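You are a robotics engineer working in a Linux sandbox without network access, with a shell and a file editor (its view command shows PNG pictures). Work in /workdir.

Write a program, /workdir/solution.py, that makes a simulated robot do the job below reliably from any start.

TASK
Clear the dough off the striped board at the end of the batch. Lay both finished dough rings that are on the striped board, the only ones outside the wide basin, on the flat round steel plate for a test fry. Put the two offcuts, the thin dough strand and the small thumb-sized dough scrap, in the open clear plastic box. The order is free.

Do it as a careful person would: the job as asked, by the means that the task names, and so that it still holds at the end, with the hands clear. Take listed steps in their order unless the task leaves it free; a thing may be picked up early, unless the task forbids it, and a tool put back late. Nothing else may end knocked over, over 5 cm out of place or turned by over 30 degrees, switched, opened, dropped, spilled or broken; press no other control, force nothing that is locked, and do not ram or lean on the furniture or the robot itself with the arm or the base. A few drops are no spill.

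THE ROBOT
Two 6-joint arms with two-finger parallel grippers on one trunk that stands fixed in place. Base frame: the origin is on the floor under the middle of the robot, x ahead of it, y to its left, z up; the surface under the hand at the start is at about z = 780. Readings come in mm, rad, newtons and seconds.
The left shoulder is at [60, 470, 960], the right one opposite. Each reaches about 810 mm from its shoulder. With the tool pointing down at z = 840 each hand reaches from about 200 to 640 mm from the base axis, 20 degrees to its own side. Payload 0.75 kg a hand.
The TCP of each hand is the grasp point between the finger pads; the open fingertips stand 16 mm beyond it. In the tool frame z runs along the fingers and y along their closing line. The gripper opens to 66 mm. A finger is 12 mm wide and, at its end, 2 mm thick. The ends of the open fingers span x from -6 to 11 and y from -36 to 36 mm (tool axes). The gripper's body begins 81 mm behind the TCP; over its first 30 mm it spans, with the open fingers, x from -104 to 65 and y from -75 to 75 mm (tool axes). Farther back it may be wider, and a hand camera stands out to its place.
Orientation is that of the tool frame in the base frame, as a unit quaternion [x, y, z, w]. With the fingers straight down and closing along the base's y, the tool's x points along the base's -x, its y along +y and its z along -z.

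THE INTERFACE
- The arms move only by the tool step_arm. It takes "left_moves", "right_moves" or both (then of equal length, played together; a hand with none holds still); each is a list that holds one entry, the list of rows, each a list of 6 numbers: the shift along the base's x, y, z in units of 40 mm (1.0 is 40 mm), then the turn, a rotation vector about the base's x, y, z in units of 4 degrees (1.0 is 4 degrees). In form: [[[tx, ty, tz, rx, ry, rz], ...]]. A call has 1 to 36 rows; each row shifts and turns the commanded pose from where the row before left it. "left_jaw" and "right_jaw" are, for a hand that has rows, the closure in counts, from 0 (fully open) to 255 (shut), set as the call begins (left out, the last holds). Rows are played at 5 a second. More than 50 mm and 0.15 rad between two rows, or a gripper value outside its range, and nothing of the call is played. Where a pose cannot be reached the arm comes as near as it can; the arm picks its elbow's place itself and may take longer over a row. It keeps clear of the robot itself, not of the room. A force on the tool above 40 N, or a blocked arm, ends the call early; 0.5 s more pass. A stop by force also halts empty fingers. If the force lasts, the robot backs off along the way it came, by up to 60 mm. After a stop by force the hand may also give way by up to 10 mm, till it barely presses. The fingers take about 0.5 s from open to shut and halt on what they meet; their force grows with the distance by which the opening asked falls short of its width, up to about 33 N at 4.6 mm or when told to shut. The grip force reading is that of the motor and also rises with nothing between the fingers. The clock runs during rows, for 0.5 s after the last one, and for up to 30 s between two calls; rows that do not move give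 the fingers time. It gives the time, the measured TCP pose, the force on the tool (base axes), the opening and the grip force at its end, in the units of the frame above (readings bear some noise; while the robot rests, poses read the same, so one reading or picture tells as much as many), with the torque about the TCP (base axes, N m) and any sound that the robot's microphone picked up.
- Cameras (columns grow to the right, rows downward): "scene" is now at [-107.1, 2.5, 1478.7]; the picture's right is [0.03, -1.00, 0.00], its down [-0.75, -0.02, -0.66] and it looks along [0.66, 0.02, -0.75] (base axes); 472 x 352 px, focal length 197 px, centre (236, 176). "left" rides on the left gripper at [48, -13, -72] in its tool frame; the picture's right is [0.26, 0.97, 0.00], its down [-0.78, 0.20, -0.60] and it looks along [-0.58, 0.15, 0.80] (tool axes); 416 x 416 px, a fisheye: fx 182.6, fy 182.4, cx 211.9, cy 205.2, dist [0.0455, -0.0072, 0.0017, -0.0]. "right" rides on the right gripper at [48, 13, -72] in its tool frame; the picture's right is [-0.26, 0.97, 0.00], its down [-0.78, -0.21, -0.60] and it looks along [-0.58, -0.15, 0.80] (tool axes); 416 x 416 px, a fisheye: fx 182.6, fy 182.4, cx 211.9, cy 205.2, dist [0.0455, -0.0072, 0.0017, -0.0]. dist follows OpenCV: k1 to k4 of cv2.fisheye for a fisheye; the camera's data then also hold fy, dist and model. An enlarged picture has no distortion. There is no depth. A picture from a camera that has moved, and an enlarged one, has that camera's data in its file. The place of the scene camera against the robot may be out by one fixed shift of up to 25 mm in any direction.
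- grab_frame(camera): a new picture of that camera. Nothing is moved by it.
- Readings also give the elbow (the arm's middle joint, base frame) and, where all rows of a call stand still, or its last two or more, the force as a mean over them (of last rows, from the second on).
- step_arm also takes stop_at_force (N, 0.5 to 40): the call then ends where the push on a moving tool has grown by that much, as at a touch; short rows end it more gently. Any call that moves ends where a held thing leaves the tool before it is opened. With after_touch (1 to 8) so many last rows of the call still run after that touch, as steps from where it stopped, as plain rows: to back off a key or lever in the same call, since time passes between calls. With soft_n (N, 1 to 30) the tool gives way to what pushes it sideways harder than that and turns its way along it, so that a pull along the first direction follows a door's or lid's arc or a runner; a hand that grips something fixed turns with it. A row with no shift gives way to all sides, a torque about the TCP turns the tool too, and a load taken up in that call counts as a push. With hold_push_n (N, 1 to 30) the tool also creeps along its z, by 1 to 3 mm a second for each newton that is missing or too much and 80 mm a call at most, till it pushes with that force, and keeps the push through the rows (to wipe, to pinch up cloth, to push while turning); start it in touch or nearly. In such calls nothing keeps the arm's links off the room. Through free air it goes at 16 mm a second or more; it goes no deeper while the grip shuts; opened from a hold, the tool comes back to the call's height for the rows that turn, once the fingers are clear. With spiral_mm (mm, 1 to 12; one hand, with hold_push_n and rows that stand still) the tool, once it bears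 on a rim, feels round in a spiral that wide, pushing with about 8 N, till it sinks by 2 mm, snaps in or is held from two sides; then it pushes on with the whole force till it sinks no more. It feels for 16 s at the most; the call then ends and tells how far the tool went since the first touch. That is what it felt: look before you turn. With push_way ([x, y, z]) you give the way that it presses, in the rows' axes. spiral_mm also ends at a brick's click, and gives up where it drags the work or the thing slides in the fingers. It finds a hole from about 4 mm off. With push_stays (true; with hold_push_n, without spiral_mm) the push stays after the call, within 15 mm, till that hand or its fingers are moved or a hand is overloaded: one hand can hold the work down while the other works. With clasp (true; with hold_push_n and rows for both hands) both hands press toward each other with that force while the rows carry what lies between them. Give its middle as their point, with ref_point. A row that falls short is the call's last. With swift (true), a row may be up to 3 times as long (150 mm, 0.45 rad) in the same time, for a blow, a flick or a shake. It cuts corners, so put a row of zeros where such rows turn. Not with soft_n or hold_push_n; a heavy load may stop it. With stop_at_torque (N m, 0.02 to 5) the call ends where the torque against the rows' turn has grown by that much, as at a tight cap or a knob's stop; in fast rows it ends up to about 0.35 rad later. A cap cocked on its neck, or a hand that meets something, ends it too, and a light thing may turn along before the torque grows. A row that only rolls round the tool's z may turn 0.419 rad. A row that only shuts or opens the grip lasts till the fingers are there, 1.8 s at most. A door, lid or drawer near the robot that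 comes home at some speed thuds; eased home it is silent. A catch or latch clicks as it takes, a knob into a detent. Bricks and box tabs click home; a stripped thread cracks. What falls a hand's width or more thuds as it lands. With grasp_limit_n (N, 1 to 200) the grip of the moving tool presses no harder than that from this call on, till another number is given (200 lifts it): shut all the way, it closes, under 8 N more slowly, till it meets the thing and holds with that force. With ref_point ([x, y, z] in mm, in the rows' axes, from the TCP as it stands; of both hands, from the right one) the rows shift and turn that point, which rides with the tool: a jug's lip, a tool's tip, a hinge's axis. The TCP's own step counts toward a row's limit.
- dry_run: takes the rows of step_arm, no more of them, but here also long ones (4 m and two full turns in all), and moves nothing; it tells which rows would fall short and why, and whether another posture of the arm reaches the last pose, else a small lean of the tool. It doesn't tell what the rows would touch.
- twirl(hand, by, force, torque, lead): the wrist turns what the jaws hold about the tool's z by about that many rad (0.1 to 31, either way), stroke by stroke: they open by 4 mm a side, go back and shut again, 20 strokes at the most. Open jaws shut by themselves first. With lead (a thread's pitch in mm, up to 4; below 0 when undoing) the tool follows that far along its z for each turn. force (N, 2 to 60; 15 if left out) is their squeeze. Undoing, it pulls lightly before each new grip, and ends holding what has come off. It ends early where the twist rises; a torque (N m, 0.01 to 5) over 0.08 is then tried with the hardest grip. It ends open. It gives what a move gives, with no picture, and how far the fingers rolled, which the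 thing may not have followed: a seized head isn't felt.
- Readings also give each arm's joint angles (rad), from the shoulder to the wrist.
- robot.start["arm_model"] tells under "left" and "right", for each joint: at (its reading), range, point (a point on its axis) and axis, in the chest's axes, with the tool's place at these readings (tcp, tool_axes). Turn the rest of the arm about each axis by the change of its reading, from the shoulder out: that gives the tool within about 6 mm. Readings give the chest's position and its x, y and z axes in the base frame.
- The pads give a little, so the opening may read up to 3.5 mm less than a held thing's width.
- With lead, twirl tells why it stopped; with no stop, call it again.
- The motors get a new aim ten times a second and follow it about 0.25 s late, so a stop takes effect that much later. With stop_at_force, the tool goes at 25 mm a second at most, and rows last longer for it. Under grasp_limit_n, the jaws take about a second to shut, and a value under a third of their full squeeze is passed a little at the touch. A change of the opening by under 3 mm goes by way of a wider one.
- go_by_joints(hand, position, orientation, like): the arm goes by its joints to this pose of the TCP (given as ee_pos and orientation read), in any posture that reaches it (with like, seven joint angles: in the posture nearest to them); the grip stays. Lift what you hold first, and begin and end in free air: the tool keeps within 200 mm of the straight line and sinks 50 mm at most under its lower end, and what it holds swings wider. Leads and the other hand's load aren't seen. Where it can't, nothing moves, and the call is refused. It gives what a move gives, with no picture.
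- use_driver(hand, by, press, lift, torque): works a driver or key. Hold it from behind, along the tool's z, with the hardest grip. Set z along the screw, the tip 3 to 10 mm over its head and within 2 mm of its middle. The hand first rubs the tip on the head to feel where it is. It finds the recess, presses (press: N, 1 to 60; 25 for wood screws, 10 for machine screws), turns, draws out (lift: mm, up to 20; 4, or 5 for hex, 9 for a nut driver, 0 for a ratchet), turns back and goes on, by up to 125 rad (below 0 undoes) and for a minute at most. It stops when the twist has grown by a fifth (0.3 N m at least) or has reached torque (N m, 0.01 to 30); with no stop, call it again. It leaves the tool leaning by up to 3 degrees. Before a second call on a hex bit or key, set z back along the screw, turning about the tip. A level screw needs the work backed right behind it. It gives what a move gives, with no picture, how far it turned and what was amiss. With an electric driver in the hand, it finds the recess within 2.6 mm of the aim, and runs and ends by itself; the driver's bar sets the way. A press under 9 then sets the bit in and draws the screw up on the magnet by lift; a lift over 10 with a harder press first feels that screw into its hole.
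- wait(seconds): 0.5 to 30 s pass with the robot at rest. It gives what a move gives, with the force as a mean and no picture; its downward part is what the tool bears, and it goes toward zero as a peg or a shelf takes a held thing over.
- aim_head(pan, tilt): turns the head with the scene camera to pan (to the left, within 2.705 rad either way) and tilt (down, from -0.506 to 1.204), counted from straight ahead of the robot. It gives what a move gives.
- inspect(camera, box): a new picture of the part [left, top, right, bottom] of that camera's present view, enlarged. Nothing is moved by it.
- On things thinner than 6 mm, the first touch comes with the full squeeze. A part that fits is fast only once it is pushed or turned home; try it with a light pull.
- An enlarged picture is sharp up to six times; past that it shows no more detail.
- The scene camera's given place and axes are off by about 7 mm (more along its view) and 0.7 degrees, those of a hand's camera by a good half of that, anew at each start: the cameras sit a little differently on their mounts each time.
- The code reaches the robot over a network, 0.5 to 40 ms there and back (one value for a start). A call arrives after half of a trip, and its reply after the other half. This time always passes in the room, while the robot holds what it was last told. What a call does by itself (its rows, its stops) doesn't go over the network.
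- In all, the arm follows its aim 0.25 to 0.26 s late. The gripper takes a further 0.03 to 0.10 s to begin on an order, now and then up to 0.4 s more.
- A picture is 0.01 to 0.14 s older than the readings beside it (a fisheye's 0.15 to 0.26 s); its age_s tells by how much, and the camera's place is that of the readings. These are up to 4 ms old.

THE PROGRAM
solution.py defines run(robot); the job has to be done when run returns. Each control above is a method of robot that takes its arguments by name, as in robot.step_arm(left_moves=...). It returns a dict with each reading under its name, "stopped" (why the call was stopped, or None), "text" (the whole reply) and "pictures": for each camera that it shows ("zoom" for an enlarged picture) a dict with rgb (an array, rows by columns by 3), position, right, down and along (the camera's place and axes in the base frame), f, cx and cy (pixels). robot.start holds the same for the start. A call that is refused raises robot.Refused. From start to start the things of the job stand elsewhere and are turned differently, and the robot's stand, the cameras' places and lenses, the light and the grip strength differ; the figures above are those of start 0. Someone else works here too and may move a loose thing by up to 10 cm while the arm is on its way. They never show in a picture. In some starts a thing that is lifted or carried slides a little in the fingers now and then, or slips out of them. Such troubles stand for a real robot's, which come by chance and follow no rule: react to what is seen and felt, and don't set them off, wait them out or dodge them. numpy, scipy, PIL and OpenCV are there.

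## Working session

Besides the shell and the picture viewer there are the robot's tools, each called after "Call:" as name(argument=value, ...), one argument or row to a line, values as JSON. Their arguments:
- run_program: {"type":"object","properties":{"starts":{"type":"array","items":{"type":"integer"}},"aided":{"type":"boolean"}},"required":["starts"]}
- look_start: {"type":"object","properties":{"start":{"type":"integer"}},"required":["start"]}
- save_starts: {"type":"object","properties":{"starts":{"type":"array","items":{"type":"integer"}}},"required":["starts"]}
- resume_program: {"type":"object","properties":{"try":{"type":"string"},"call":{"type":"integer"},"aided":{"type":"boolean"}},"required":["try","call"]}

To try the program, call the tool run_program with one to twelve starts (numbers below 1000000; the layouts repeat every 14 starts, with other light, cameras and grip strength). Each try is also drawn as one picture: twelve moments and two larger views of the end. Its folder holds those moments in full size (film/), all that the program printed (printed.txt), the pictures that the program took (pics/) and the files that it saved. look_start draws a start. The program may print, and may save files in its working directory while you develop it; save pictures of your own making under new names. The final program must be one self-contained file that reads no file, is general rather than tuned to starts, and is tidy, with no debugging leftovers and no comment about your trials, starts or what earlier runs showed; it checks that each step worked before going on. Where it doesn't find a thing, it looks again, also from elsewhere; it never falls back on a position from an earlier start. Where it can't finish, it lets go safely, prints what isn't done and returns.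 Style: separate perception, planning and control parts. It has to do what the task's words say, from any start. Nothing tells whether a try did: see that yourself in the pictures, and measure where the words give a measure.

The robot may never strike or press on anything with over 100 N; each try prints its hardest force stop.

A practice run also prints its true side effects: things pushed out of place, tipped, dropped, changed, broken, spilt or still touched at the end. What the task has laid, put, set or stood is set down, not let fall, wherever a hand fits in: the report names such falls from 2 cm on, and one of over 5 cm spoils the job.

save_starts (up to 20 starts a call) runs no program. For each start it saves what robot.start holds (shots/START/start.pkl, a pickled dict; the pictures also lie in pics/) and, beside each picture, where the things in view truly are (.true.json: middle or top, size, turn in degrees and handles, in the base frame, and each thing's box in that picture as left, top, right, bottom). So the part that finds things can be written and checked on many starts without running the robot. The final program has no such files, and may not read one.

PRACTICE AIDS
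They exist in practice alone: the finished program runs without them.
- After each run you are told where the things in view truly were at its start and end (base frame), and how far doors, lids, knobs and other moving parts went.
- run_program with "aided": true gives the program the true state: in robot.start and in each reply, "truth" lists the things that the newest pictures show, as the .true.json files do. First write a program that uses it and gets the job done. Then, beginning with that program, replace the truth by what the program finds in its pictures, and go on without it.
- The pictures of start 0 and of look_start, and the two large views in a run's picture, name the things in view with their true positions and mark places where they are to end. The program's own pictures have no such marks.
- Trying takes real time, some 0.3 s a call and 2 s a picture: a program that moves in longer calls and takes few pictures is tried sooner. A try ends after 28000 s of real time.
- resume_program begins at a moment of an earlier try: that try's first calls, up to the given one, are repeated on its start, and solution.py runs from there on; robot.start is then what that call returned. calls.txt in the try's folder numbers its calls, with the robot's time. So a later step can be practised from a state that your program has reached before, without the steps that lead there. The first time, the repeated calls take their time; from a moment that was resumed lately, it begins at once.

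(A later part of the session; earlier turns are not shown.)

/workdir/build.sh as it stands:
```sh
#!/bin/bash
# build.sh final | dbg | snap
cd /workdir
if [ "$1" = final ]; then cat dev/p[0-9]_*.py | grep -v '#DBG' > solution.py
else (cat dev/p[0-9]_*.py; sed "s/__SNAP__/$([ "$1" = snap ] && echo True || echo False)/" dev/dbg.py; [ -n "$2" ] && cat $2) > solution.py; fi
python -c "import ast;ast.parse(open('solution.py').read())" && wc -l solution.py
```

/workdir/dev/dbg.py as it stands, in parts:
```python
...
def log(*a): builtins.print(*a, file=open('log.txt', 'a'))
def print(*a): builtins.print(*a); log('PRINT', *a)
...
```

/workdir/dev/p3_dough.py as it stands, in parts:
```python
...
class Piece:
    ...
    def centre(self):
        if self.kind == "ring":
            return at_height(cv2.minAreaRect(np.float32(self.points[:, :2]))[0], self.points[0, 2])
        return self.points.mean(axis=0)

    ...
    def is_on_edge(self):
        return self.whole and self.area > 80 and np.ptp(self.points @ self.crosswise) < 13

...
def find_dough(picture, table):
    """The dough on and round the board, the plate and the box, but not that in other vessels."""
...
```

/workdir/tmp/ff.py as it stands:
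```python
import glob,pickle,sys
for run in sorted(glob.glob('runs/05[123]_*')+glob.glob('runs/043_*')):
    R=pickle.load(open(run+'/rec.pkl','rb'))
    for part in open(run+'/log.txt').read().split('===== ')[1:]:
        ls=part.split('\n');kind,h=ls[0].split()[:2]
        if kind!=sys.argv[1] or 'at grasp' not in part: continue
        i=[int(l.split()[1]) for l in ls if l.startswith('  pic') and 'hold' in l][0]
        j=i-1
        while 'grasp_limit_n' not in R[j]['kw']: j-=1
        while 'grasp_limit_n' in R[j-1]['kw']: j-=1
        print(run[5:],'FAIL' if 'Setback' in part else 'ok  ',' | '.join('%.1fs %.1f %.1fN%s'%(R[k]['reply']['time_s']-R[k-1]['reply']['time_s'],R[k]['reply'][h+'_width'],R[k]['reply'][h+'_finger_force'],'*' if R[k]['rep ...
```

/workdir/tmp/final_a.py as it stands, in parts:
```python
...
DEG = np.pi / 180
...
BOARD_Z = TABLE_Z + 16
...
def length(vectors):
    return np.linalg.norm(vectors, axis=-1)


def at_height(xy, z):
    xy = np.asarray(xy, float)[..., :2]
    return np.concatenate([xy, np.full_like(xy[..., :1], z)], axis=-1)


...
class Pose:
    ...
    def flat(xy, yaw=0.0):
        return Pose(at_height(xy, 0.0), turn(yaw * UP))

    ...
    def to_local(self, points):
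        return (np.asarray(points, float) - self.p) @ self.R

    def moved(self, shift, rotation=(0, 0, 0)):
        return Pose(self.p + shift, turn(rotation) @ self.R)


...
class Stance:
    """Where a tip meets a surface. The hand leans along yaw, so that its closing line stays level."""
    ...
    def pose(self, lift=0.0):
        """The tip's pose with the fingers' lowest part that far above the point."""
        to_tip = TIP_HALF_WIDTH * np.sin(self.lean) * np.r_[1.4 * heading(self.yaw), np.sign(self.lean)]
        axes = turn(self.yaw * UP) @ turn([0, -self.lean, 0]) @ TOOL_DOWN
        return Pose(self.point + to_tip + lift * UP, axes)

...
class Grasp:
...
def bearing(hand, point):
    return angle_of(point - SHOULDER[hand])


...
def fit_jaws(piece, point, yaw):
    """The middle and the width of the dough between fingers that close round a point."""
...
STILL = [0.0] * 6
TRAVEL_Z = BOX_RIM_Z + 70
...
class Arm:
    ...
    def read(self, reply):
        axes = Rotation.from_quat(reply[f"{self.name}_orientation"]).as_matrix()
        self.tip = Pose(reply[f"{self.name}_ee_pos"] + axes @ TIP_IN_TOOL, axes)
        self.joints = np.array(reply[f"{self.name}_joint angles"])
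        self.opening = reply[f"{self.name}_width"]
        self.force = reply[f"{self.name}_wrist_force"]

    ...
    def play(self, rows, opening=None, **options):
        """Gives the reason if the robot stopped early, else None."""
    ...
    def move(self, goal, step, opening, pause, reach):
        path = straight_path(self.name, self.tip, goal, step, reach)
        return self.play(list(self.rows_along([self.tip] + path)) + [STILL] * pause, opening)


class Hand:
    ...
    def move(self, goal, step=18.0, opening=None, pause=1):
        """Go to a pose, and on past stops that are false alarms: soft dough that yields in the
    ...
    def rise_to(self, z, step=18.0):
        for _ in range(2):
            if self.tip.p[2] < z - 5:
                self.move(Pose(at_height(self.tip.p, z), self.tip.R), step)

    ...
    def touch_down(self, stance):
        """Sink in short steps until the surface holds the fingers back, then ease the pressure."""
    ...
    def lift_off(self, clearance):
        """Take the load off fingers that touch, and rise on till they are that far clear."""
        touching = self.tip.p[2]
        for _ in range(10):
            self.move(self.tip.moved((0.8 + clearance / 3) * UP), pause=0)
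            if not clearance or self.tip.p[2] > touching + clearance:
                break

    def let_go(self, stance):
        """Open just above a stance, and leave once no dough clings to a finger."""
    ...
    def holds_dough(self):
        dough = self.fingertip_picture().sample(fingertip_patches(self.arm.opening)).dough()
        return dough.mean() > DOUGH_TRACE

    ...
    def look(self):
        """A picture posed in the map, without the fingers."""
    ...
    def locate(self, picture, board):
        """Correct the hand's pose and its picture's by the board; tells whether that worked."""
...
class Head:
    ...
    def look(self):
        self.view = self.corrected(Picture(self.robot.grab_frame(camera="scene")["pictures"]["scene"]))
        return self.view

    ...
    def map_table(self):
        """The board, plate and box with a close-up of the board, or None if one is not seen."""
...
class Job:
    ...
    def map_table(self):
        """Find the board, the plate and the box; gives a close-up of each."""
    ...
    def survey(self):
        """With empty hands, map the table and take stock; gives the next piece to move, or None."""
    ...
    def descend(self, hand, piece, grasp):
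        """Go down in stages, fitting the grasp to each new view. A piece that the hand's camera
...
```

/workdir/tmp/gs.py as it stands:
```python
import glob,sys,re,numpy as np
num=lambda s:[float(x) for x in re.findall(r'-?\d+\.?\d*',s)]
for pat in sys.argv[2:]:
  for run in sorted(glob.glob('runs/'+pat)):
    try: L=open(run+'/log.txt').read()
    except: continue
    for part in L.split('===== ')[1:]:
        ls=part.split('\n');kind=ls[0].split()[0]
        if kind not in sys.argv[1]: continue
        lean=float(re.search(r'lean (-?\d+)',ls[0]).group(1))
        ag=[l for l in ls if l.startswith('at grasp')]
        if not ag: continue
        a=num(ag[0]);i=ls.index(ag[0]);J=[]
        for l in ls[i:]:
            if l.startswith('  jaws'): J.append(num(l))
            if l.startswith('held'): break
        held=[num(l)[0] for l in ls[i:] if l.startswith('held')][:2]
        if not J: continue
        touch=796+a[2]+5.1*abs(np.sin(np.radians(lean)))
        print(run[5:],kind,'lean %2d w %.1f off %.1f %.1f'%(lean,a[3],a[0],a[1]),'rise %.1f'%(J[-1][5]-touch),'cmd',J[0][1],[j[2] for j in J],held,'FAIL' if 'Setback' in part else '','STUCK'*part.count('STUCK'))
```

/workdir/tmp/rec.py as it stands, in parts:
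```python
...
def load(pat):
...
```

View /workdir/tmp/o.jpg

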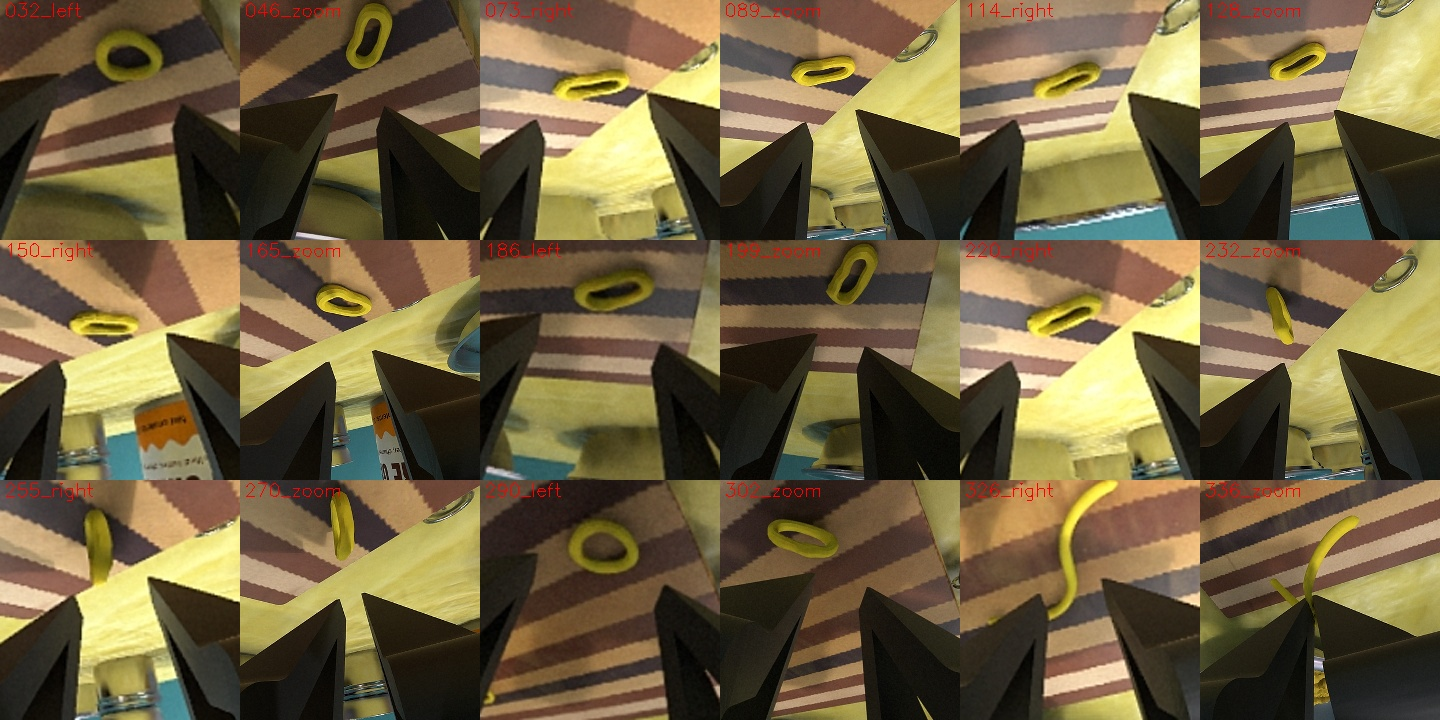

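```bash
cd /workdir && cat tmp/jaw.py | head -40; ls -d runs/04[2-9]* runs/050* | xargs; python - <<'E'
import pickle
R=pickle.load(open('runs/058_start11/rec.pkl','rb'))
for n in ('grab_frame','inspect'):
    print(n,list([e for e in R if e['name']==n][0]['reply']))
E
for r in runs/04[4-7]*; do echo $r; head -c 700 $r/printed.txt; echo; done
```

```text
import sys,glob,pickle
for run in sorted(glob.glob('runs/'+sys.argv[1])):
    R=pickle.load(open(run+'/rec.pkl','rb'))
    for part in open(run+'/log.txt').read().split('===== ')[1:]:
        kind,h=part.split()[:2]
        if kind not in sys.argv[2:]: continue
        ids=[int(l.split()[1]) for l in part.split('\n') if l.startswith('  pic')]
        hs=[i for i in ids if R[i]['tag']=='hold']
        if not hs: continue
        j=[i for i in range(hs[0]) if h+'_jaw' in R[i]['kw']][-1]
        print(run[5:],kind,j,'cmd %.1f'%(66*(1-R[j]['kw'][h+'_jaw']/255)),[(e['reply'][h+'_width'],e['reply'][h+'_finger_force'])+(('S',) if e['reply']['stopped'] else ()) for e in R[j-1:j+6] if e['name']=='step_arm'],'FAIL' if 'not in the' in part else '')
runs/042_start311 runs/043_start218 runs/043_start311 runs/043_start312 runs/043_start313 runs/043_start316 runs/043_start459 runs/043_start497 runs/043_start6 runs/044_start218 runs/045_start218 runs/046_start218 runs/047_start218 runs/048_start218 runs/048_start309 runs/048_start312 runs/048_start313 runs/048_start316 runs/048_start453 runs/048_start497 runs/049_start312 runs/050_start218
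grab_frame ['stopped', 'text', 'taken', 'pictures']
inspect ['stopped', 'text', '2.39 times; it has an f, cx and cy of its own', 'pictures']
runs/044_start218
33 [508.7, 63.4, 815.1] 17.4 0.2 4.1 
[[ 7. -6. 34.]
 [-0.  0.  8.]
 [-0.  0.  8.]
 [-0.  0.  8.]
 [ 0.  0.  0.]]
34 [510.4, 61.6, 845.0] 17.4 0.0 -8.6 

runs/045_start218
['stopped', 'text', 'taken', 'pictures']
['stopped', 'text', 'taken', 'pictures']
['stopped', 'text', 'taken', 'pictures']
['stopped', 'text', 'taken', 'pictures']
['stopped', 'text', 'taken', 'pictures']
['stopped', 'text', 'taken', 'pictures']
['stopped', 'text', 'taken', 'pictures']

runs/046_start218

runs/047_start218
[510.2, 64.3, 815.0] 28.1 0.5 2.3 
[509.8, 64.8, 815.0] 24.1 0.1 0.5 
[510.2, 64.4, 814.8] 21.2 0.8 7.1 
[509.9, 64.8, 815.0] 18.0 0.0 2.4 
34 [510.6, 63.5, 845.4] 18.0 0.1 -9.7 
```

```bash
cd /workdir && for r in 045 046; do tail -12 runs/${r}_start218/solution.py | cut -c1-200 | grep -v "K={"; ls runs/${r}_start218 | xargs; ls runs/${r}_start218/pics | wc -l; done; grep -l dry_run runs/*/solution.py | head -3
```

```text
    def trace(w0,w,f,n=9):
        robot.step_arm(left_moves=[[S]*4],left_jaw=int(round(255*(1-w0/66))),grasp_limit_n=200)
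        t0=robot.wait(seconds=0.5)['time_s']
        r=robot.step_arm(left_moves=[M(z=0.01)],left_jaw=int(round(255*(1-w/66))),grasp_limit_n=f);o=[(r['time_s']-t0,r['left_width'])]
        for i in range(n):
            time.sleep(0.1); r=robot.grab_frame(camera='scene')
            if 'left_width' not in r: print(list(r)); return
            o.append((r['time_s']-t0,r['left_width']))
        print(w0,w,f,'t %.1f-%.1f'%(o[0][0],o[-1][0]),[b for a,b in o],file=open('log.txt','a'))
    go(M(z=30)+M(z=10)+[S])
    for f in (200,7,3,1): trace(39,17.6,f)
    trace(25,17.6,7); trace(25,17.6,3); trace(25,17.6,200)
calls.txt film film.png pics printed.txt solution.py
14
        r=robot.step_arm(**{**K[i],**k}); print(i,r[H+'_ee_pos'],r[H+'_width'],r[H+'_finger_force'],r[H+'_wrist_force'][2],r['stopped'] or '')
    J=lambda w:int(round(255*(1-w/66)))
    def trace(w0,w,f):
        o=[]
        for n in (1,2,3,4,5,7,10):
            t0=robot.step_arm(left_moves=[[S]*4],left_jaw=J(w0),grasp_limit_n=200)['time_s']
            r=robot.step_arm(left_moves=[M(rz=0.3 if n%2 else -0.3)*n],left_jaw=J(w),grasp_limit_n=f);o.append('%.1f:%.1f'%(r['time_s']-t0,r['left_width']))
        print(w0,w,f,*o,file=open('log.txt','a'))
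    go(M(z=30)+M(z=10)+[S])
    for f in (200,14,7,5,3,1): trace(39,17.6,f)
    for f in (200,7,3): trace(25,17.6,f)
    for f in (200,7,3): trace(21,17.6,f)
calls.txt film film.png log.txt printed.txt solution.py
0
runs/002_start1/solution.py
runs/008_start1/solution.py
runs/008_start2/solution.pyls: cannot access 'runs/046_start218/pics': No such file or directory
```

```bash
cd /workdir && cat runs/046_start218/log.txt; grep -h -i -m3 "dry\|short" runs/002_start1/printed.txt | cut -c1-400; python tmp/ff.py ring | cut -c1-100 | awk '{print}' | grep -E "FAIL|\|.*\|"; python tmp/ff.py ring | awk '{print $3}' | sort | uniq -c | xargs
```

```text
39 17.6 200 1.2:18.0 1.0:18.0 1.1:18.0 1.3:18.0 1.5:18.0 1.9:18.0 2.5:18.0
39 17.6 14 1.2:17.4 0.9:19.1 1.1:19.4 1.5:22.3 2.1:17.1 1.9:17.4 2.5:17.4
39 17.6 7 1.6:18.3 1.0:27.3 1.1:24.4 1.5:18.3 1.6:18.3 1.9:18.8 2.5:18.0
39 17.6 5 1.4:20.9 1.1:23.8 1.1:22.9 1.3:20.0 1.6:18.0 1.9:18.0 2.5:18.0
39 17.6 3 1.2:22.9 1.0:25.8 1.1:22.9 1.3:20.0 1.6:16.8 1.9:16.8 2.5:18.0
39 17.6 1 1.5:20.0 1.0:25.8 1.2:22.9 1.6:16.8 1.7:16.8 1.9:16.8 2.5:16.8
25 17.6 200 1.3:18.0 0.9:18.0 1.1:18.0 1.3:18.0 1.6:18.0 1.9:18.0 2.5:18.0
25 17.6 7 1.2:22.0 1.0:21.5 1.6:18.8 1.9:18.8 2.2:19.4 3.1:19.7 3.1:19.4
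25 17.6 3 0.7:18.3 1.6:17.7 1.7:21.8 1.3:18.3 1.5:18.3 1.9:18.3 2.5:18.6
21 17.6 200 1.2:18.0 0.9:18.0 1.1:18.0 1.3:18.0 1.5:18.0 1.9:18.0 2.5:18.0
21 17.6 7 0.7:18.0 0.9:18.0 1.1:18.0 1.3:18.0 1.5:18.0 1.9:18.0 2.6:18.0
21 17.6 3 1.2:17.1 1.4:17.1 1.6:17.1 1.3:17.1 1.5:17.1 2.5:18.0 2.5:17.1
{'stopped': None, 'text': 'right hand would fall short: row 1, 2, 3 (row 1: the arm is stretched; short by 71.0 mm and 0.0 rad; no clear posture reaches the last pose from here)', 'right hand would fall short': 'row 1, 2, 3 (row 1: the arm is stretched; short by 71.0 mm and 0.0 rad; no clear posture reaches the last pose from here)', 'truth': [{'name': 'dough ring', 'centre': [510.0, 60.0, 798.0],
043_start218 FAIL 3.2s 17.7 0.0N | 1.6s 17.7 0.0N cmd 17.6
043_start218 FAIL 3.4s 21.2 0.0N | 1.5s 21.2 0.0N cmd 20.7
043_start311 ok   3.2s 21.4 0.1N | 2.0s 20.7 0.0N | 1.3s 19.6 0.1N | 1.5s 19.6 0.0N cmd 19.4
043_start312 ok   3.5s 17.7 0.1N | 1.4s 19.7 0.0N | 1.6s 19.7 0.0N cmd 19.9
043_start316 ok   3.5s 21.8 0.1N | 1.9s 21.8 0.3N | 1.8s 19.7 0.4N | 1.5s 19.7 0.0N cmd 19.4
051_start1002 ok   3.6s 17.1 0.6N | 1.6s 16.9 0.1N | 0.9s 16.9 0.0N cmd 17.3
051_start1003 FAIL 3.3s 17.3 0.2N | 1.6s 17.3 0.1N cmd 17.6
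052_start11 FAIL 3.3s 9.0 0.1N | 1.3s 19.0 0.0N | 1.6s 19.0 0.1N cmd 19.2
052_start11 FAIL 2.5s 20.0 0.0N | 1.7s 20.0 0.1N cmd 19.7
052_start2 FAIL 3.1s 16.8 1.1N | 1.3s 18.9 0.1N | 1.6s 18.9 0.1N | 0.9s 18.9 0.1N cmd 18.9
053_start1010 ok   2.9s 18.2 0.7N | 1.6s 17.9 0.0N | 1.0s 17.9 0.2N cmd 18.4
4 2.5s 7 2.7s 1 2.8s 4 2.9s 3 3.0s 3 3.1s 9 3.2s 7 3.3s 6 3.4s 3 3.5s 5 3.6s 1 5.3s 5 6.1s
```

```bash
cd /workdir && grep -A16 "def set_jaws" runs/048_start218/solution.py | cut -c1-160; grep -n '"ring":' runs/048_start218/solution.py; python tmp/gs.py ring "048*" | cut -c1-130; for r in runs/01* runs/02*; do [ -f $r/log.txt ] && grep -q "=====" $r/log.txt && echo ${r:5:3} $(grep -c grasp_limit $r/solution.py); done | uniq | xargs
```

```text
    def set_jaws(self, opening):
        self.arm.play([STILL] * 3, opening)
        log('  jaws', 200, round(opening, 1), self.arm.opening, self.tip.p, self.arm.force)  #DBG

    def grip(self, opening):
        """Shut in the smallest steps: jaws that overshoot leave the dough dented and loose."""
        for steps in reversed(range(4)):
            self.set_jaws(opening + steps * JAW_STEP)

    def rise_to(self, z, step=18.0):
        for _ in range(2):
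            if self.tip.p[2] < z - 5:
                self.move(Pose(at_height(self.tip.p, z), self.tip.R), step)

    def park(self):
        self.rise_to(TRAVEL_Z)
        if length(self.arm.tip.p - self.rest.point) > 30:
59:    "ring": Handling("plate", height=4, span=50, best_width=27, squeeze=0.8, hang=12),
619:        if self.kind == "ring":
912:    if kind == "ring":
1380:        if piece.kind == "ring":
048_start218 ring lean 18 w 22.3 off 0.1 -0.6 rise -0.3 cmd 28.0 [27.8, 24.9, 21.2, 17.1] [162.5, 144.5]  
048_start218 ring lean  1 w 24.5 off 0.8 -0.0 rise 0.1 cmd 29.8 [29.9, 25.8, 22.9, 19.1] [169.25, 147.5]  
048_start309 ring lean 12 w 22.7 off -1.8 2.1 rise -0.3 cmd 28.4 [28.1, 24.8, 21.2, 18.0] [162.25, 152.75]  
048_start309 ring lean  2 w 24.5 off 0.4 1.0 rise -0.4 cmd 29.8 [30.2, 25.9, 23.0, 19.8] [171.75, 157.75]  
048_start312 ring lean 16 w 22.6 off -0.4 0.2 rise 0.1 cmd 28.3 [28.1, 24.9, 20.9, 18.3] [164.0, 150.25]  
048_start312 ring lean  2 w 24.8 off 0.7 0.1 rise 0.0 cmd 30.1 [30.2, 27.0, 23.2, 19.7] [189.5, 161.25]  
048_start313 ring lean 28 w 22.4 off -1.9 0.1 rise -0.3 cmd 28.1 [28.1, 25.3, 21.5, 18.1] [83.0, 82.5]  
048_start313 ring lean 10 w 24.8 off 0.4 0.4 rise 0.0 cmd 30.0 [30.0, 27.2, 23.2, 20.3] [159.25, 141.75]  
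048_start316 ring lean 15 w 22.3 off 0.8 0.6 rise -0.2 cmd 28.0 [28.1, 25.0, 21.1, 18.2] [157.5, 143.0]  
048_start316 ring lean  1 w 24.7 off 0.6 0.4 rise 0.1 cmd 30.0 [30.2, 26.4, 23.5, 19.4] [178.75, 157.5]  STUCK
048_start453 ring lean 21 w 23.2 off -0.5 -0.3 rise 0.2 cmd 28.7 [29.1, 25.2, 22.4, 18.5] [134.75, 121.5]  
048_start453 ring lean 11 w 25.3 off 0.3 0.8 rise 0.1 cmd 30.5 [30.5, 27.4, 23.5, 19.9] [177.75, 153.0]  
048_start497 ring lean 14 w 22.0 off 0.6 0.7 rise 0.2 cmd 27.8 [28.0, 24.0, 21.0, 18.1] [161.5, 152.75]  
048_start497 ring lean  1 w 24.7 off -0.2 -0.3 rise 0.2 cmd 29.9 [30.1, 26.9, 22.7, 19.8] [183.5, 159.75]  
010 0 014 0 020 0 023 1 024 1
```

```bash
cd /workdir && cat > tmp/cyc.py <<'E'
def plain(hand, w):
    hand.arm.play([STILL] * 2, w); return hand.arm.opening
def gripB(hand, w): return [plain(hand, 0.8 * w + s * 3.4) for s in (3, 2, 1, 0)]
def gripC(hand, w): return [plain(hand, w - 3.0 + s * 3.4) for s in (2, 1, 0)]
VAR = {'B': gripB, 'C': gripC}
def trial(robot):
    job = Job(robot); job.survey(); hand = job.hands[0]; board = job.table.board
    rings = sorted([p for p in find_dough(job.map_table()[0], job.table) if p.kind == 'ring'], key=lambda p: p.centre[0])
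    homes = [at_height(rings[0].centre + d, BOARD_Z) for d in ([-10, -50, 0], [10, -5, 0])]
    names = list(VAR); k0 = int(board.frame.p[0] * 10)
    for j, (piece, home) in enumerate(zip(rings, homes)):
      for k in range(8):
        v = names[(k0 + j) % len(names)]
        try:
            yaw = bearing('left', piece.centre) + (0 if k % 2 == 0 else 85) * DEG
            point, width = fit_jaws(piece, piece.centre, yaw)
            grasp = Grasp(Stance(point, yaw, (14 if k % 2 == 0 else 3) * DEG), width)
            log('===== ring left', v, k)
            hand.move(grasp.stance.at(TRAVEL_Z - 25), opening=grasp.opening); hand.locate(hand.look(), board)
            grasp = job.descend(hand, piece, grasp)
            hand.touch_down(grasp.stance); hand.lift_off(0.0)
            J = VAR[v](hand, grasp.width)
            hand.rise_to(BOARD_Z + 33, step=10.0)
            st = replace(grasp.stance, point=home)
            hand.move(st.at(BOARD_Z + 33).moved([0, -25, 0]), step=12.0); hand.move(st.at(BOARD_Z + 33), step=12.0)
            held = hand.holds_dough()
            if held:
                hand.move(st.pose(12), step=8.0); hand.touch_down(st); hand.lift_off(1.5)
                at = hand.tip
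                hand.let_go(st)
            else:
                at = hand.tip; hand.move(st.pose(75), opening=45)
            pic = hand.look(); hand.locate(pic, board)
            piece = replace(min(find_dough(pic, job.table), key=lambda p: length(p.centre - (home if held else piece.centre))), kind='ring')
            loc = Pose.flat(at.p, yaw).to_local(piece.points)
            log('RES', v, j, k, 'w %.1f' % grasp.width, J[-2:], 'held' if held else 'MISS', 'after %.1f x %.1f dy %.1f' % (np.ptp(loc[:, 0]), np.ptp(loc[:, 1]), loc[:, 1].mean()), 'EDGE' * bool(piece.is_on_edge()))
            if piece.is_on_edge(): break
        except Setback as e:
            log('RES', v, j, k, 'SETBACK', e); break
      hand.rise_to(TRAVEL_Z)
real_run = trial
E
./build.sh dbg tmp/cyc.py
cat > tmp/res.py <<'E'
import glob,sys
for run in sorted(glob.glob('runs/'+sys.argv[1]+'*')):
    out={}
    for part in open(run+'/log.txt').read().split('===== ')[1:]:
        l=[x for x in part.split('\n') if x.startswith('RES')]
        if not l: continue
        t=l[0].replace(',','').replace('[','').replace(']','').split()
        s='SETBACK' if 'SETBACK' in t else '%.1f/%+.1f/%+.0f%s%s'%(float(t[5])-float(t[7]),float(t[12])-float(t[7]),float(t[14]),'MISS'*('MISS' in t),'EDGE'*('EDGE' in t))
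        out.setdefault(t[1]+t[2],[]).append(s+'STUCK'*part.count('STUCK'))
    for k,v in out.items(): print(run[14:],k,*v)
E
```

```text
1619 solution.py
```

Call:
run_program(
  starts=[1015,309,316,218],
)

```text
start 1015: the program ran to its end; ended at 602 s after 569 calls; force stops 0; side effects: none; picture: runs/061_start1015/film.png
truly, at the start (base frame, mm): dough ring middle [510.0, 60.0, 798.0]; steel plate top [350.0, 220.0, 784.0], turned -90.0 degrees; dough ring middle [430.0, 60.0, 798.0]; dough strand middle [491.0, -90.0, 798.0]; food box middle [276.0, -220.0, 810.0], turned -109.0 degrees; dough scrap middle [448.0, -171.0, 804.0]; steel plate middle [350.0, 220.0, 792.0], turned -90.0 degrees; striped board middle [490.0, -57.0, 788.0], turned -90.0 degrees; pail lid middle [550.0, 470.0, 1048.0], turned -90.0 degrees; white pail middle [550.0, 470.0, 916.0], turned -90.0 degrees; lid middle [350.0, -520.0, 798.0], turned -90.0 degrees; pail handle middle [486.0, 552.0, 982.0], turned to -0.0 degrees (shut 0.0, open 200.0)
truly, at the end (base frame, mm): dough ring middle [437.0, 52.0, 801.0]; steel plate top [350.0, 220.0, 784.0], turned -90.0 degrees; dough ring middle [414.0, 8.0, 801.0]; dough strand middle [491.0, -90.0, 798.0]; food box middle [276.0, -220.0, 810.0], turned -109.0 degrees; dough scrap middle [448.0, -171.0, 804.0]; hanging ring middle [487.0, 105.0, 785.0], turned to -0.4 degrees (shut -1.0, open 100.0); striped board middle [490.0, -57.0, 788.0], turned -90.0 degrees; steel plate middle [350.0, 220.0, 792.0], turned -90.0 degrees; lid middle [350.0, -520.0, 798.0], turned -90.0 degrees; dough lump middle [730.0, -162.0, 812.0]; steel mixing bowl middle [735.0, -202.0, 821.0], turned -90.0 degrees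; small steel dish middle [724.0, 350.0, 869.0], turned -90.0 degrees; small steel tin lid middle [723.0, 355.0, 846.0], turned -90.0 degrees; small steel tin middle [723.0, 355.0, 815.0], turned -90.0 degrees; white pail middle [550.0, 470.0, 916.0], turned -90.0 degrees
truly, parts that move: pail handle turns from 0 (shut) to 200 (open) degrees: -0 at the start, -0 to -0 on the way, -0 at the end; hanging ring turns from -1 (shut) to 100 (open) degrees: -0.4 at the start, -0.5 to -0.4 on the way, -0.4 at the end

start 309: the program ran to its end; ended at 681 s after 643 calls; force stops 0; side effects: none; picture: runs/061_start309/film.png
truly, at the start (base frame, mm): dough ring middle [510.0, 60.0, 798.0]; steel plate top [350.0, 220.0, 784.0], turned -90.0 degrees; dough ring middle [430.0, 60.0, 798.0]; dough strand middle [491.0, -90.0, 798.0]; food box middle [279.0, -181.0, 810.0], turned -13.0 degrees; dough scrap middle [448.0, -171.0, 804.0]; steel plate middle [350.0, 220.0, 792.0], turned -90.0 degrees; striped board middle [490.0, -57.0, 788.0], turned -90.0 degrees; pail lid middle [550.0, 470.0, 1048.0], turned -90.0 degrees; white pail middle [550.0, 470.0, 916.0], turned -90.0 degrees; lid middle [350.0, -520.0, 798.0], turned -90.0 degrees; pail handle middle [486.0, 552.0, 982.0], turned to -0.0 degrees (shut 0.0, open 200.0)
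truly, at the end (base frame, mm): dough ring middle [438.0, 54.0, 801.0]; steel plate top [350.0, 220.0, 784.0], turned -90.0 degrees; dough ring middle [420.0, 13.0, 800.0]; dough strand middle [490.0, -89.0, 798.0]; food box middle [279.0, -181.0, 810.0], turned -13.0 degrees; dough scrap middle [447.0, -170.0, 804.0]; hanging ring middle [487.0, 106.0, 785.0], turned to -0.4 degrees (shut -1.0, open 100.0); striped board middle [490.0, -56.0, 788.0], turned -90.0 degrees; steel plate middle [350.0, 220.0, 792.0], turned -90.0 degrees; lid middle [350.0, -520.0, 798.0], turned -90.0 degrees; dough lump middle [730.0, -162.0, 812.0]; steel mixing bowl middle [735.0, -202.0, 821.0], turned -90.0 degrees; small steel dish middle [724.0, 350.0, 869.0], turned -90.0 degrees; small steel tin lid middle [723.0, 355.0, 846.0], turned -90.0 degrees; small steel tin middle [723.0, 355.0, 815.0], turned -90.0 degrees; white pail middle [550.0, 470.0, 916.0], turned -90.0 degrees
truly, parts that move: pail handle turns from 0 (shut) to 200 (open) degrees: -0 at the start, -0 to -0 on the way, -0 at the end; hanging ring turns from -1 (shut) to 100 (open) degrees: -0.4 at the start, -0.4 to -0.4 on the way, -0.4 at the end

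start 316: the program ran to its end; ended at 654 s after 636 calls; force stops 0; side effects: none; picture: runs/061_start316/film.png
truly, at the start (base frame, mm): steel plate top [350.0, 220.0, 784.0], turned -90.0 degrees; dough ring middle [430.0, 60.0, 798.0]; dough strand middle [491.0, -90.0, 798.0]; food box middle [264.0, -142.0, 810.0], turned -86.0 degrees; dough scrap middle [448.0, -171.0, 804.0]; steel plate middle [350.0, 220.0, 792.0], turned -90.0 degrees; striped board middle [490.0, -57.0, 788.0], turned -90.0 degrees; pail lid middle [551.0, 469.0, 1048.0], turned -90.0 degrees; white pail middle [551.0, 469.0, 916.0], turned -90.0 degrees; pail handle middle [486.0, 552.0, 982.0], turned to -0.0 degrees (shut 0.0, open 200.0)
truly, at the end (base frame, mm): dough ring middle [440.0, 54.0, 798.0]; steel plate top [350.0, 220.0, 784.0], turned -90.0 degrees; dough ring middle [422.0, 11.0, 799.0]; dough strand middle [491.0, -92.0, 798.0]; food box middle [264.0, -142.0, 810.0], turned -86.0 degrees; dough scrap middle [447.0, -172.0, 804.0]; hanging ring middle [487.0, 103.0, 785.0], turned to -0.4 degrees (shut -1.0, open 100.0); striped board middle [490.0, -59.0, 788.0], turned -90.0 degrees; steel plate middle [350.0, 220.0, 792.0], turned -90.0 degrees; lid middle [350.0, -520.0, 798.0], turned -90.0 degrees; dough lump middle [730.0, -162.0, 812.0]; steel mixing bowl middle [735.0, -202.0, 821.0], turned -90.0 degrees; small steel dish middle [724.0, 350.0, 869.0], turned -90.0 degrees; small steel tin lid middle [723.0, 354.0, 846.0], turned -90.0 degrees; small steel tin middle [723.0, 354.0, 815.0], turned -90.0 degrees; white pail middle [551.0, 469.0, 916.0], turned -90.0 degrees
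truly, parts that move: pail handle turns from 0 (shut) to 200 (open) degrees: -0 at the start, -0 to -0 on the way, -0 at the end; hanging ring turns from -1 (shut) to 100 (open) degrees: -0.4 at the start, -0.4 to -0.4 on the way, -0.4 at the end

start 218: the program ran to its end; ended at 656 s after 648 calls; force stops 0; side effects: none; picture: runs/061_start218/film.png
truly, at the start (base frame, mm): dough ring middle [510.0, 60.0, 798.0]; steel plate top [350.0, 220.0, 784.0], turned -90.0 degrees; dough ring middle [430.0, 60.0, 798.0]; dough strand middle [491.0, -90.0, 798.0]; food box middle [264.0, -142.0, 810.0], turned -86.0 degrees; dough scrap middle [448.0, -171.0, 804.0]; pail lid middle [550.0, 470.0, 1048.0], turned -90.0 degrees; white pail middle [550.0, 470.0, 916.0], turned -90.0 degrees; pail handle middle [486.0, 552.0, 982.0], turned to -0.0 degrees (shut 0.0, open 200.0); steel plate middle [350.0, 220.0, 792.0], turned -90.0 degrees; striped board middle [490.0, -57.0, 788.0], turned -90.0 degrees; hanging ring middle [487.0, 105.0, 785.0], turned to -0.4 degrees (shut -1.0, open 100.0); small steel dish middle [724.0, 350.0, 869.0], turned -90.0 degrees; small steel tin lid middle [723.0, 355.0, 846.0], turned -90.0 degrees; small steel tin middle [723.0, 355.0, 815.0], turned -90.0 degrees
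truly, at the end (base frame, mm): dough ring middle [441.0, 50.0, 798.0]; steel plate top [350.0, 220.0, 784.0], turned -90.0 degrees; dough ring middle [419.0, 9.0, 798.0]; dough strand middle [490.0, -90.0, 798.0]; food box middle [264.0, -142.0, 810.0], turned -86.0 degrees; dough scrap middle [447.0, -170.0, 804.0]; hanging ring middle [487.0, 105.0, 785.0], turned to -0.4 degrees (shut -1.0, open 100.0); striped board middle [490.0, -56.0, 788.0], turned -90.0 degrees; steel plate middle [350.0, 220.0, 792.0], turned -90.0 degrees; lid middle [350.0, -520.0, 798.0], turned -90.0 degrees; dough lump middle [730.0, -162.0, 812.0]; steel mixing bowl middle [735.0, -202.0, 821.0], turned -90.0 degrees; small steel dish middle [724.0, 350.0, 869.0], turned -90.0 degrees; small steel tin lid middle [723.0, 355.0, 846.0], turned -90.0 degrees; small steel tin middle [723.0, 355.0, 815.0], turned -90.0 degrees; white pail middle [550.0, 470.0, 916.0], turned -90.0 degrees
truly, parts that move: pail handle turns from 0 (shut) to 200 (open) degrees: -0 at the start, -0 to -0 on the way, -0 at the end; hanging ring turns from -1 (shut) to 100 (open) degrees: -0.4 at the start, -0.5 to -0.4 on the way, -0.4 at the end
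```

```bash
cd /workdir && echo "squeeze/springback/dy"; python tmp/res.py 061
```

```text
squeeze/springback/dy
1015 B0 4.6/+3.1/-13 5.2/+3.4/-1MISS 4.5/+7.6/-24MISS 4.5/+4.6/+1 5.0/+1.8/+0 -1.1/+5.9/+11 4.3/+2.9/+3 4.1/+0.6/+7MISS
1015 C1 3.0/+3.0/-2 3.4/-0.9/-18 5.0/+3.1/+2 2.6/+0.3/+2 2.7/-3.2/-10MISS 3.1/+0.4/-2 3.2/+3.3/+2 3.3/+1.3/-3
218 B0 5.0/+2.3/-1 5.7/+3.8/+11 5.1/+1.7/+0 5.2/+2.3/+0 5.4/+4.0/+5 5.5/+2.1/-1 5.2/+2.0/+0 5.3/+1.9/+0
218 C1 3.3/+1.8/-2 3.4/+2.8/-3 3.3/+3.0/-4 3.0/+3.4/+4 3.3/+3.0/+2 3.3/+2.2/-2 3.4/-3.5/-2 2.7/-2.1/-3
309 B0 5.3/+2.0/+0 5.2/+3.1/+1 6.9/+4.0/+2 5.2/+2.0/+9 5.0/+1.6/-0 4.2/-3.2/-0 5.2/+1.8/+2 4.1/+3.5/+1
309 C1 2.9/+3.0/-4 2.9/+2.0/-1 3.2/+3.0/+2 3.4/+2.7/-3 2.6/+4.2/-21 2.9/+2.1/-0 2.7/+0.0/-2 2.6/+3.1/+0
316 B0 5.4/+2.5/-1 5.4/+2.3/-1 4.5/+1.6/-1 7.7/+5.4/-4 4.4/+1.0/-1 5.8/+2.1/+1 4.8/+2.2/+2 4.5/+1.4/+1
316 C1 3.0/+1.7/+0 3.3/+2.6/+3 2.6/+2.1/-0 3.6/+3.4/+4 3.2/+2.4/+1 2.7/+1.8/-2 3.0/+2.4/-1 2.5/+1.0/-0
```

```bash
cd /workdir && python tmp/gs.py strand "048*" | cut -c1-130; python tmp/gs.py strand "04[13]*" "05*" | sed -E 's/.*start([0-9]+) strand lean +([0-9-]+) w ([0-9.]+).*cmd ([0-9.]+) \[([0-9.]+).*\](.*)/\2:\3:\5\6/' | xargs; python tmp/gs.py ring "033*" "04[13]*" "05*" | awk '{l=$4<0?-$4:$4; b=int(l/8)*8; n[b]++; if(/FAIL/)f[b]++; if(/STUCK/)s[b]++} END{for(b in n)print "lean",b,n[b],"fail",f[b]+0,"stuck",s[b]+0}' | sort -k2 -n
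```

```text
048_start218 strand lean  6 w 5.2 off 0.2 0.1 rise 0.7 cmd 12.2 [12.5, 8.7, 4.6, 0.6] [93.75, 43.0]  STUCKSTUCKSTUCKSTUCKSTUCK
048_start309 strand lean 11 w 5.7 off -1.1 -0.5 rise -0.2 cmd 12.3 [13.0, 10.1, 5.8, 2.5] [108.5, 98.5]  
048_start312 strand lean  7 w 7.3 off 0.1 1.4 rise 0.2 cmd 13.0 [13.3, 10.7, 7.0, 1.4] [103.25, 86.75]  STUCK
048_start312 strand lean  0 w 20.6 off -0.8 -1.7 rise -16.0 cmd 14.4 [14.5, 11.0, 6.7, 4.3] [233.5, 212.25] FAIL 
048_start312 strand lean  0 w 20.7 off 0.3 -0.3 rise -16.0 cmd 14.4 [14.8, 11.0, 7.2, 4.3] [235.75, 240.5] FAIL STUCK
048_start312 strand lean  0 w 5.6 off -0.6 0.2 rise -15.8 cmd 12.3 [12.5, 8.1, 5.5, 1.4] [8.5, 12.0] FAIL 
048_start312 strand lean  0 w 2.4 off 0.1 -0.6 rise -16.0 cmd 11.1 [11.9, 8.1, 5.5, 0.0] [11.0, 21.0] FAIL 
048_start312 strand lean -8 w 7.2 off 0.4 -1.3 rise -16.0 cmd 12.9 [13.0, 10.7, 6.1, 1.2] [78.0, 1.75] FAIL 
048_start312 strand lean  0 w 5.6 off 0.3 -0.2 rise -16.1 cmd 12.3 [12.8, 9.9, 6.4, 2.0] [13.25, 0.0] FAIL 
048_start312 strand lean  0 w 5.4 off -0.1 -0.7 rise -16.1 cmd 12.2 [11.9, 8.7, 4.9, 2.3] [46.25, 0.0] FAIL 
048_start313 strand lean 21 w 5.7 off 2.1 -0.0 rise 0.2 cmd 12.4 [13.1, 8.4, 5.9, 0.9] [57.5, 76.5]  
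048_start316 strand lean  8 w 5.3 off 0.2 -0.1 rise 0.6 cmd 12.2 [12.7, 10.1, 5.8, 1.9] [63.75, 63.5]  
048_start453 strand lean 22 w 6.2 off -1.3 -1.8 rise -0.0 cmd 12.6 [12.9, 9.8, 5.9, 2.0] [0.0] FAIL 
048_start453 strand lean 17 w 24.1 off 2.1 1.4 rise -0.1 cmd 14.4 [12.3, 11.5, 8.1, 3.9] [142.0, 0.0] FAIL 
048_start497 strand lean 14 w 5.8 off -1.4 0.9 rise -0.1 cmd 12.4 [13.0, 9.0, 5.8, 2.4] [108.5, 109.0]  
4:5.9:2.6 FAIL 11:25.1:0.2 FAIL 1:5.2:3.5 FAIL 2:4.9:4.3 FAIL STUCK 0:3.7:3.8 FAIL 18:5.6:2.7 3:5.4:0.0 FAIL 3:5.9:4.1 FAIL 0:4.0:2.6 FAIL 0:3.8:2.4 FAIL 0:2.2:3.8 FAIL 2:5.3:3.1 18:6.3:3.6 13:6.0:3.9 FAIL STUCKSTUCK 5:9.1:4.6 FAIL 6:7.0:3.9 FAIL 0:24.8:3.7 7:5.6:0.0 10:5.4:4.2 FAIL STUCK 0:16.4:3.4 6:6.1:2.3 10:5.6:1.5 8:5.7:1.4 STUCK 22:5.5:1.7 STUCK 7:6.0:1.4 STUCKSTUCK 17:5.9:2.1 STUCK 15:5.8:1.4 STUCKSTUCK 8:6.1:1.0 STUCK 9:5.9:1.3 STUCK 13:5.6:1.9 7:5.3:1.7 10:5.6:2.2 7:5.4:1.8 STUCK 8:5.3:0.3 4:6.2:2.0 STUCK 14:5.6:1.5 3:5.8:1.8 12:5.4:1.6 14:5.3:1.5 9:5.9:0.7 3:5.3:1.4 STUCK 7:6.4:1.0 3:5.7:1.6 8:5.7:1.4 STUCK 18:5.4:2.0 STUCK 27:7.0:1.9 FAIL 24:6.7:1.9 12:5.6:1.6 STUCK 15:5.5:1.4 8:6.0:2.0 13:5.3:0.7 17:5.7:0.8 STUCK 4:5.4:1.6 14:5.3:1.8 7:7.3:1.7 STUCK
lean 0 36 fail 1 stuck 1
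lean 8 22 fail 1 stuck 0
lean 16 32 fail 3 stuck 0
lean 24 17 fail 2 stuck 0
lean 32 2 fail 0 stuck 0
lean 40 3 fail 3 stuck 0
```

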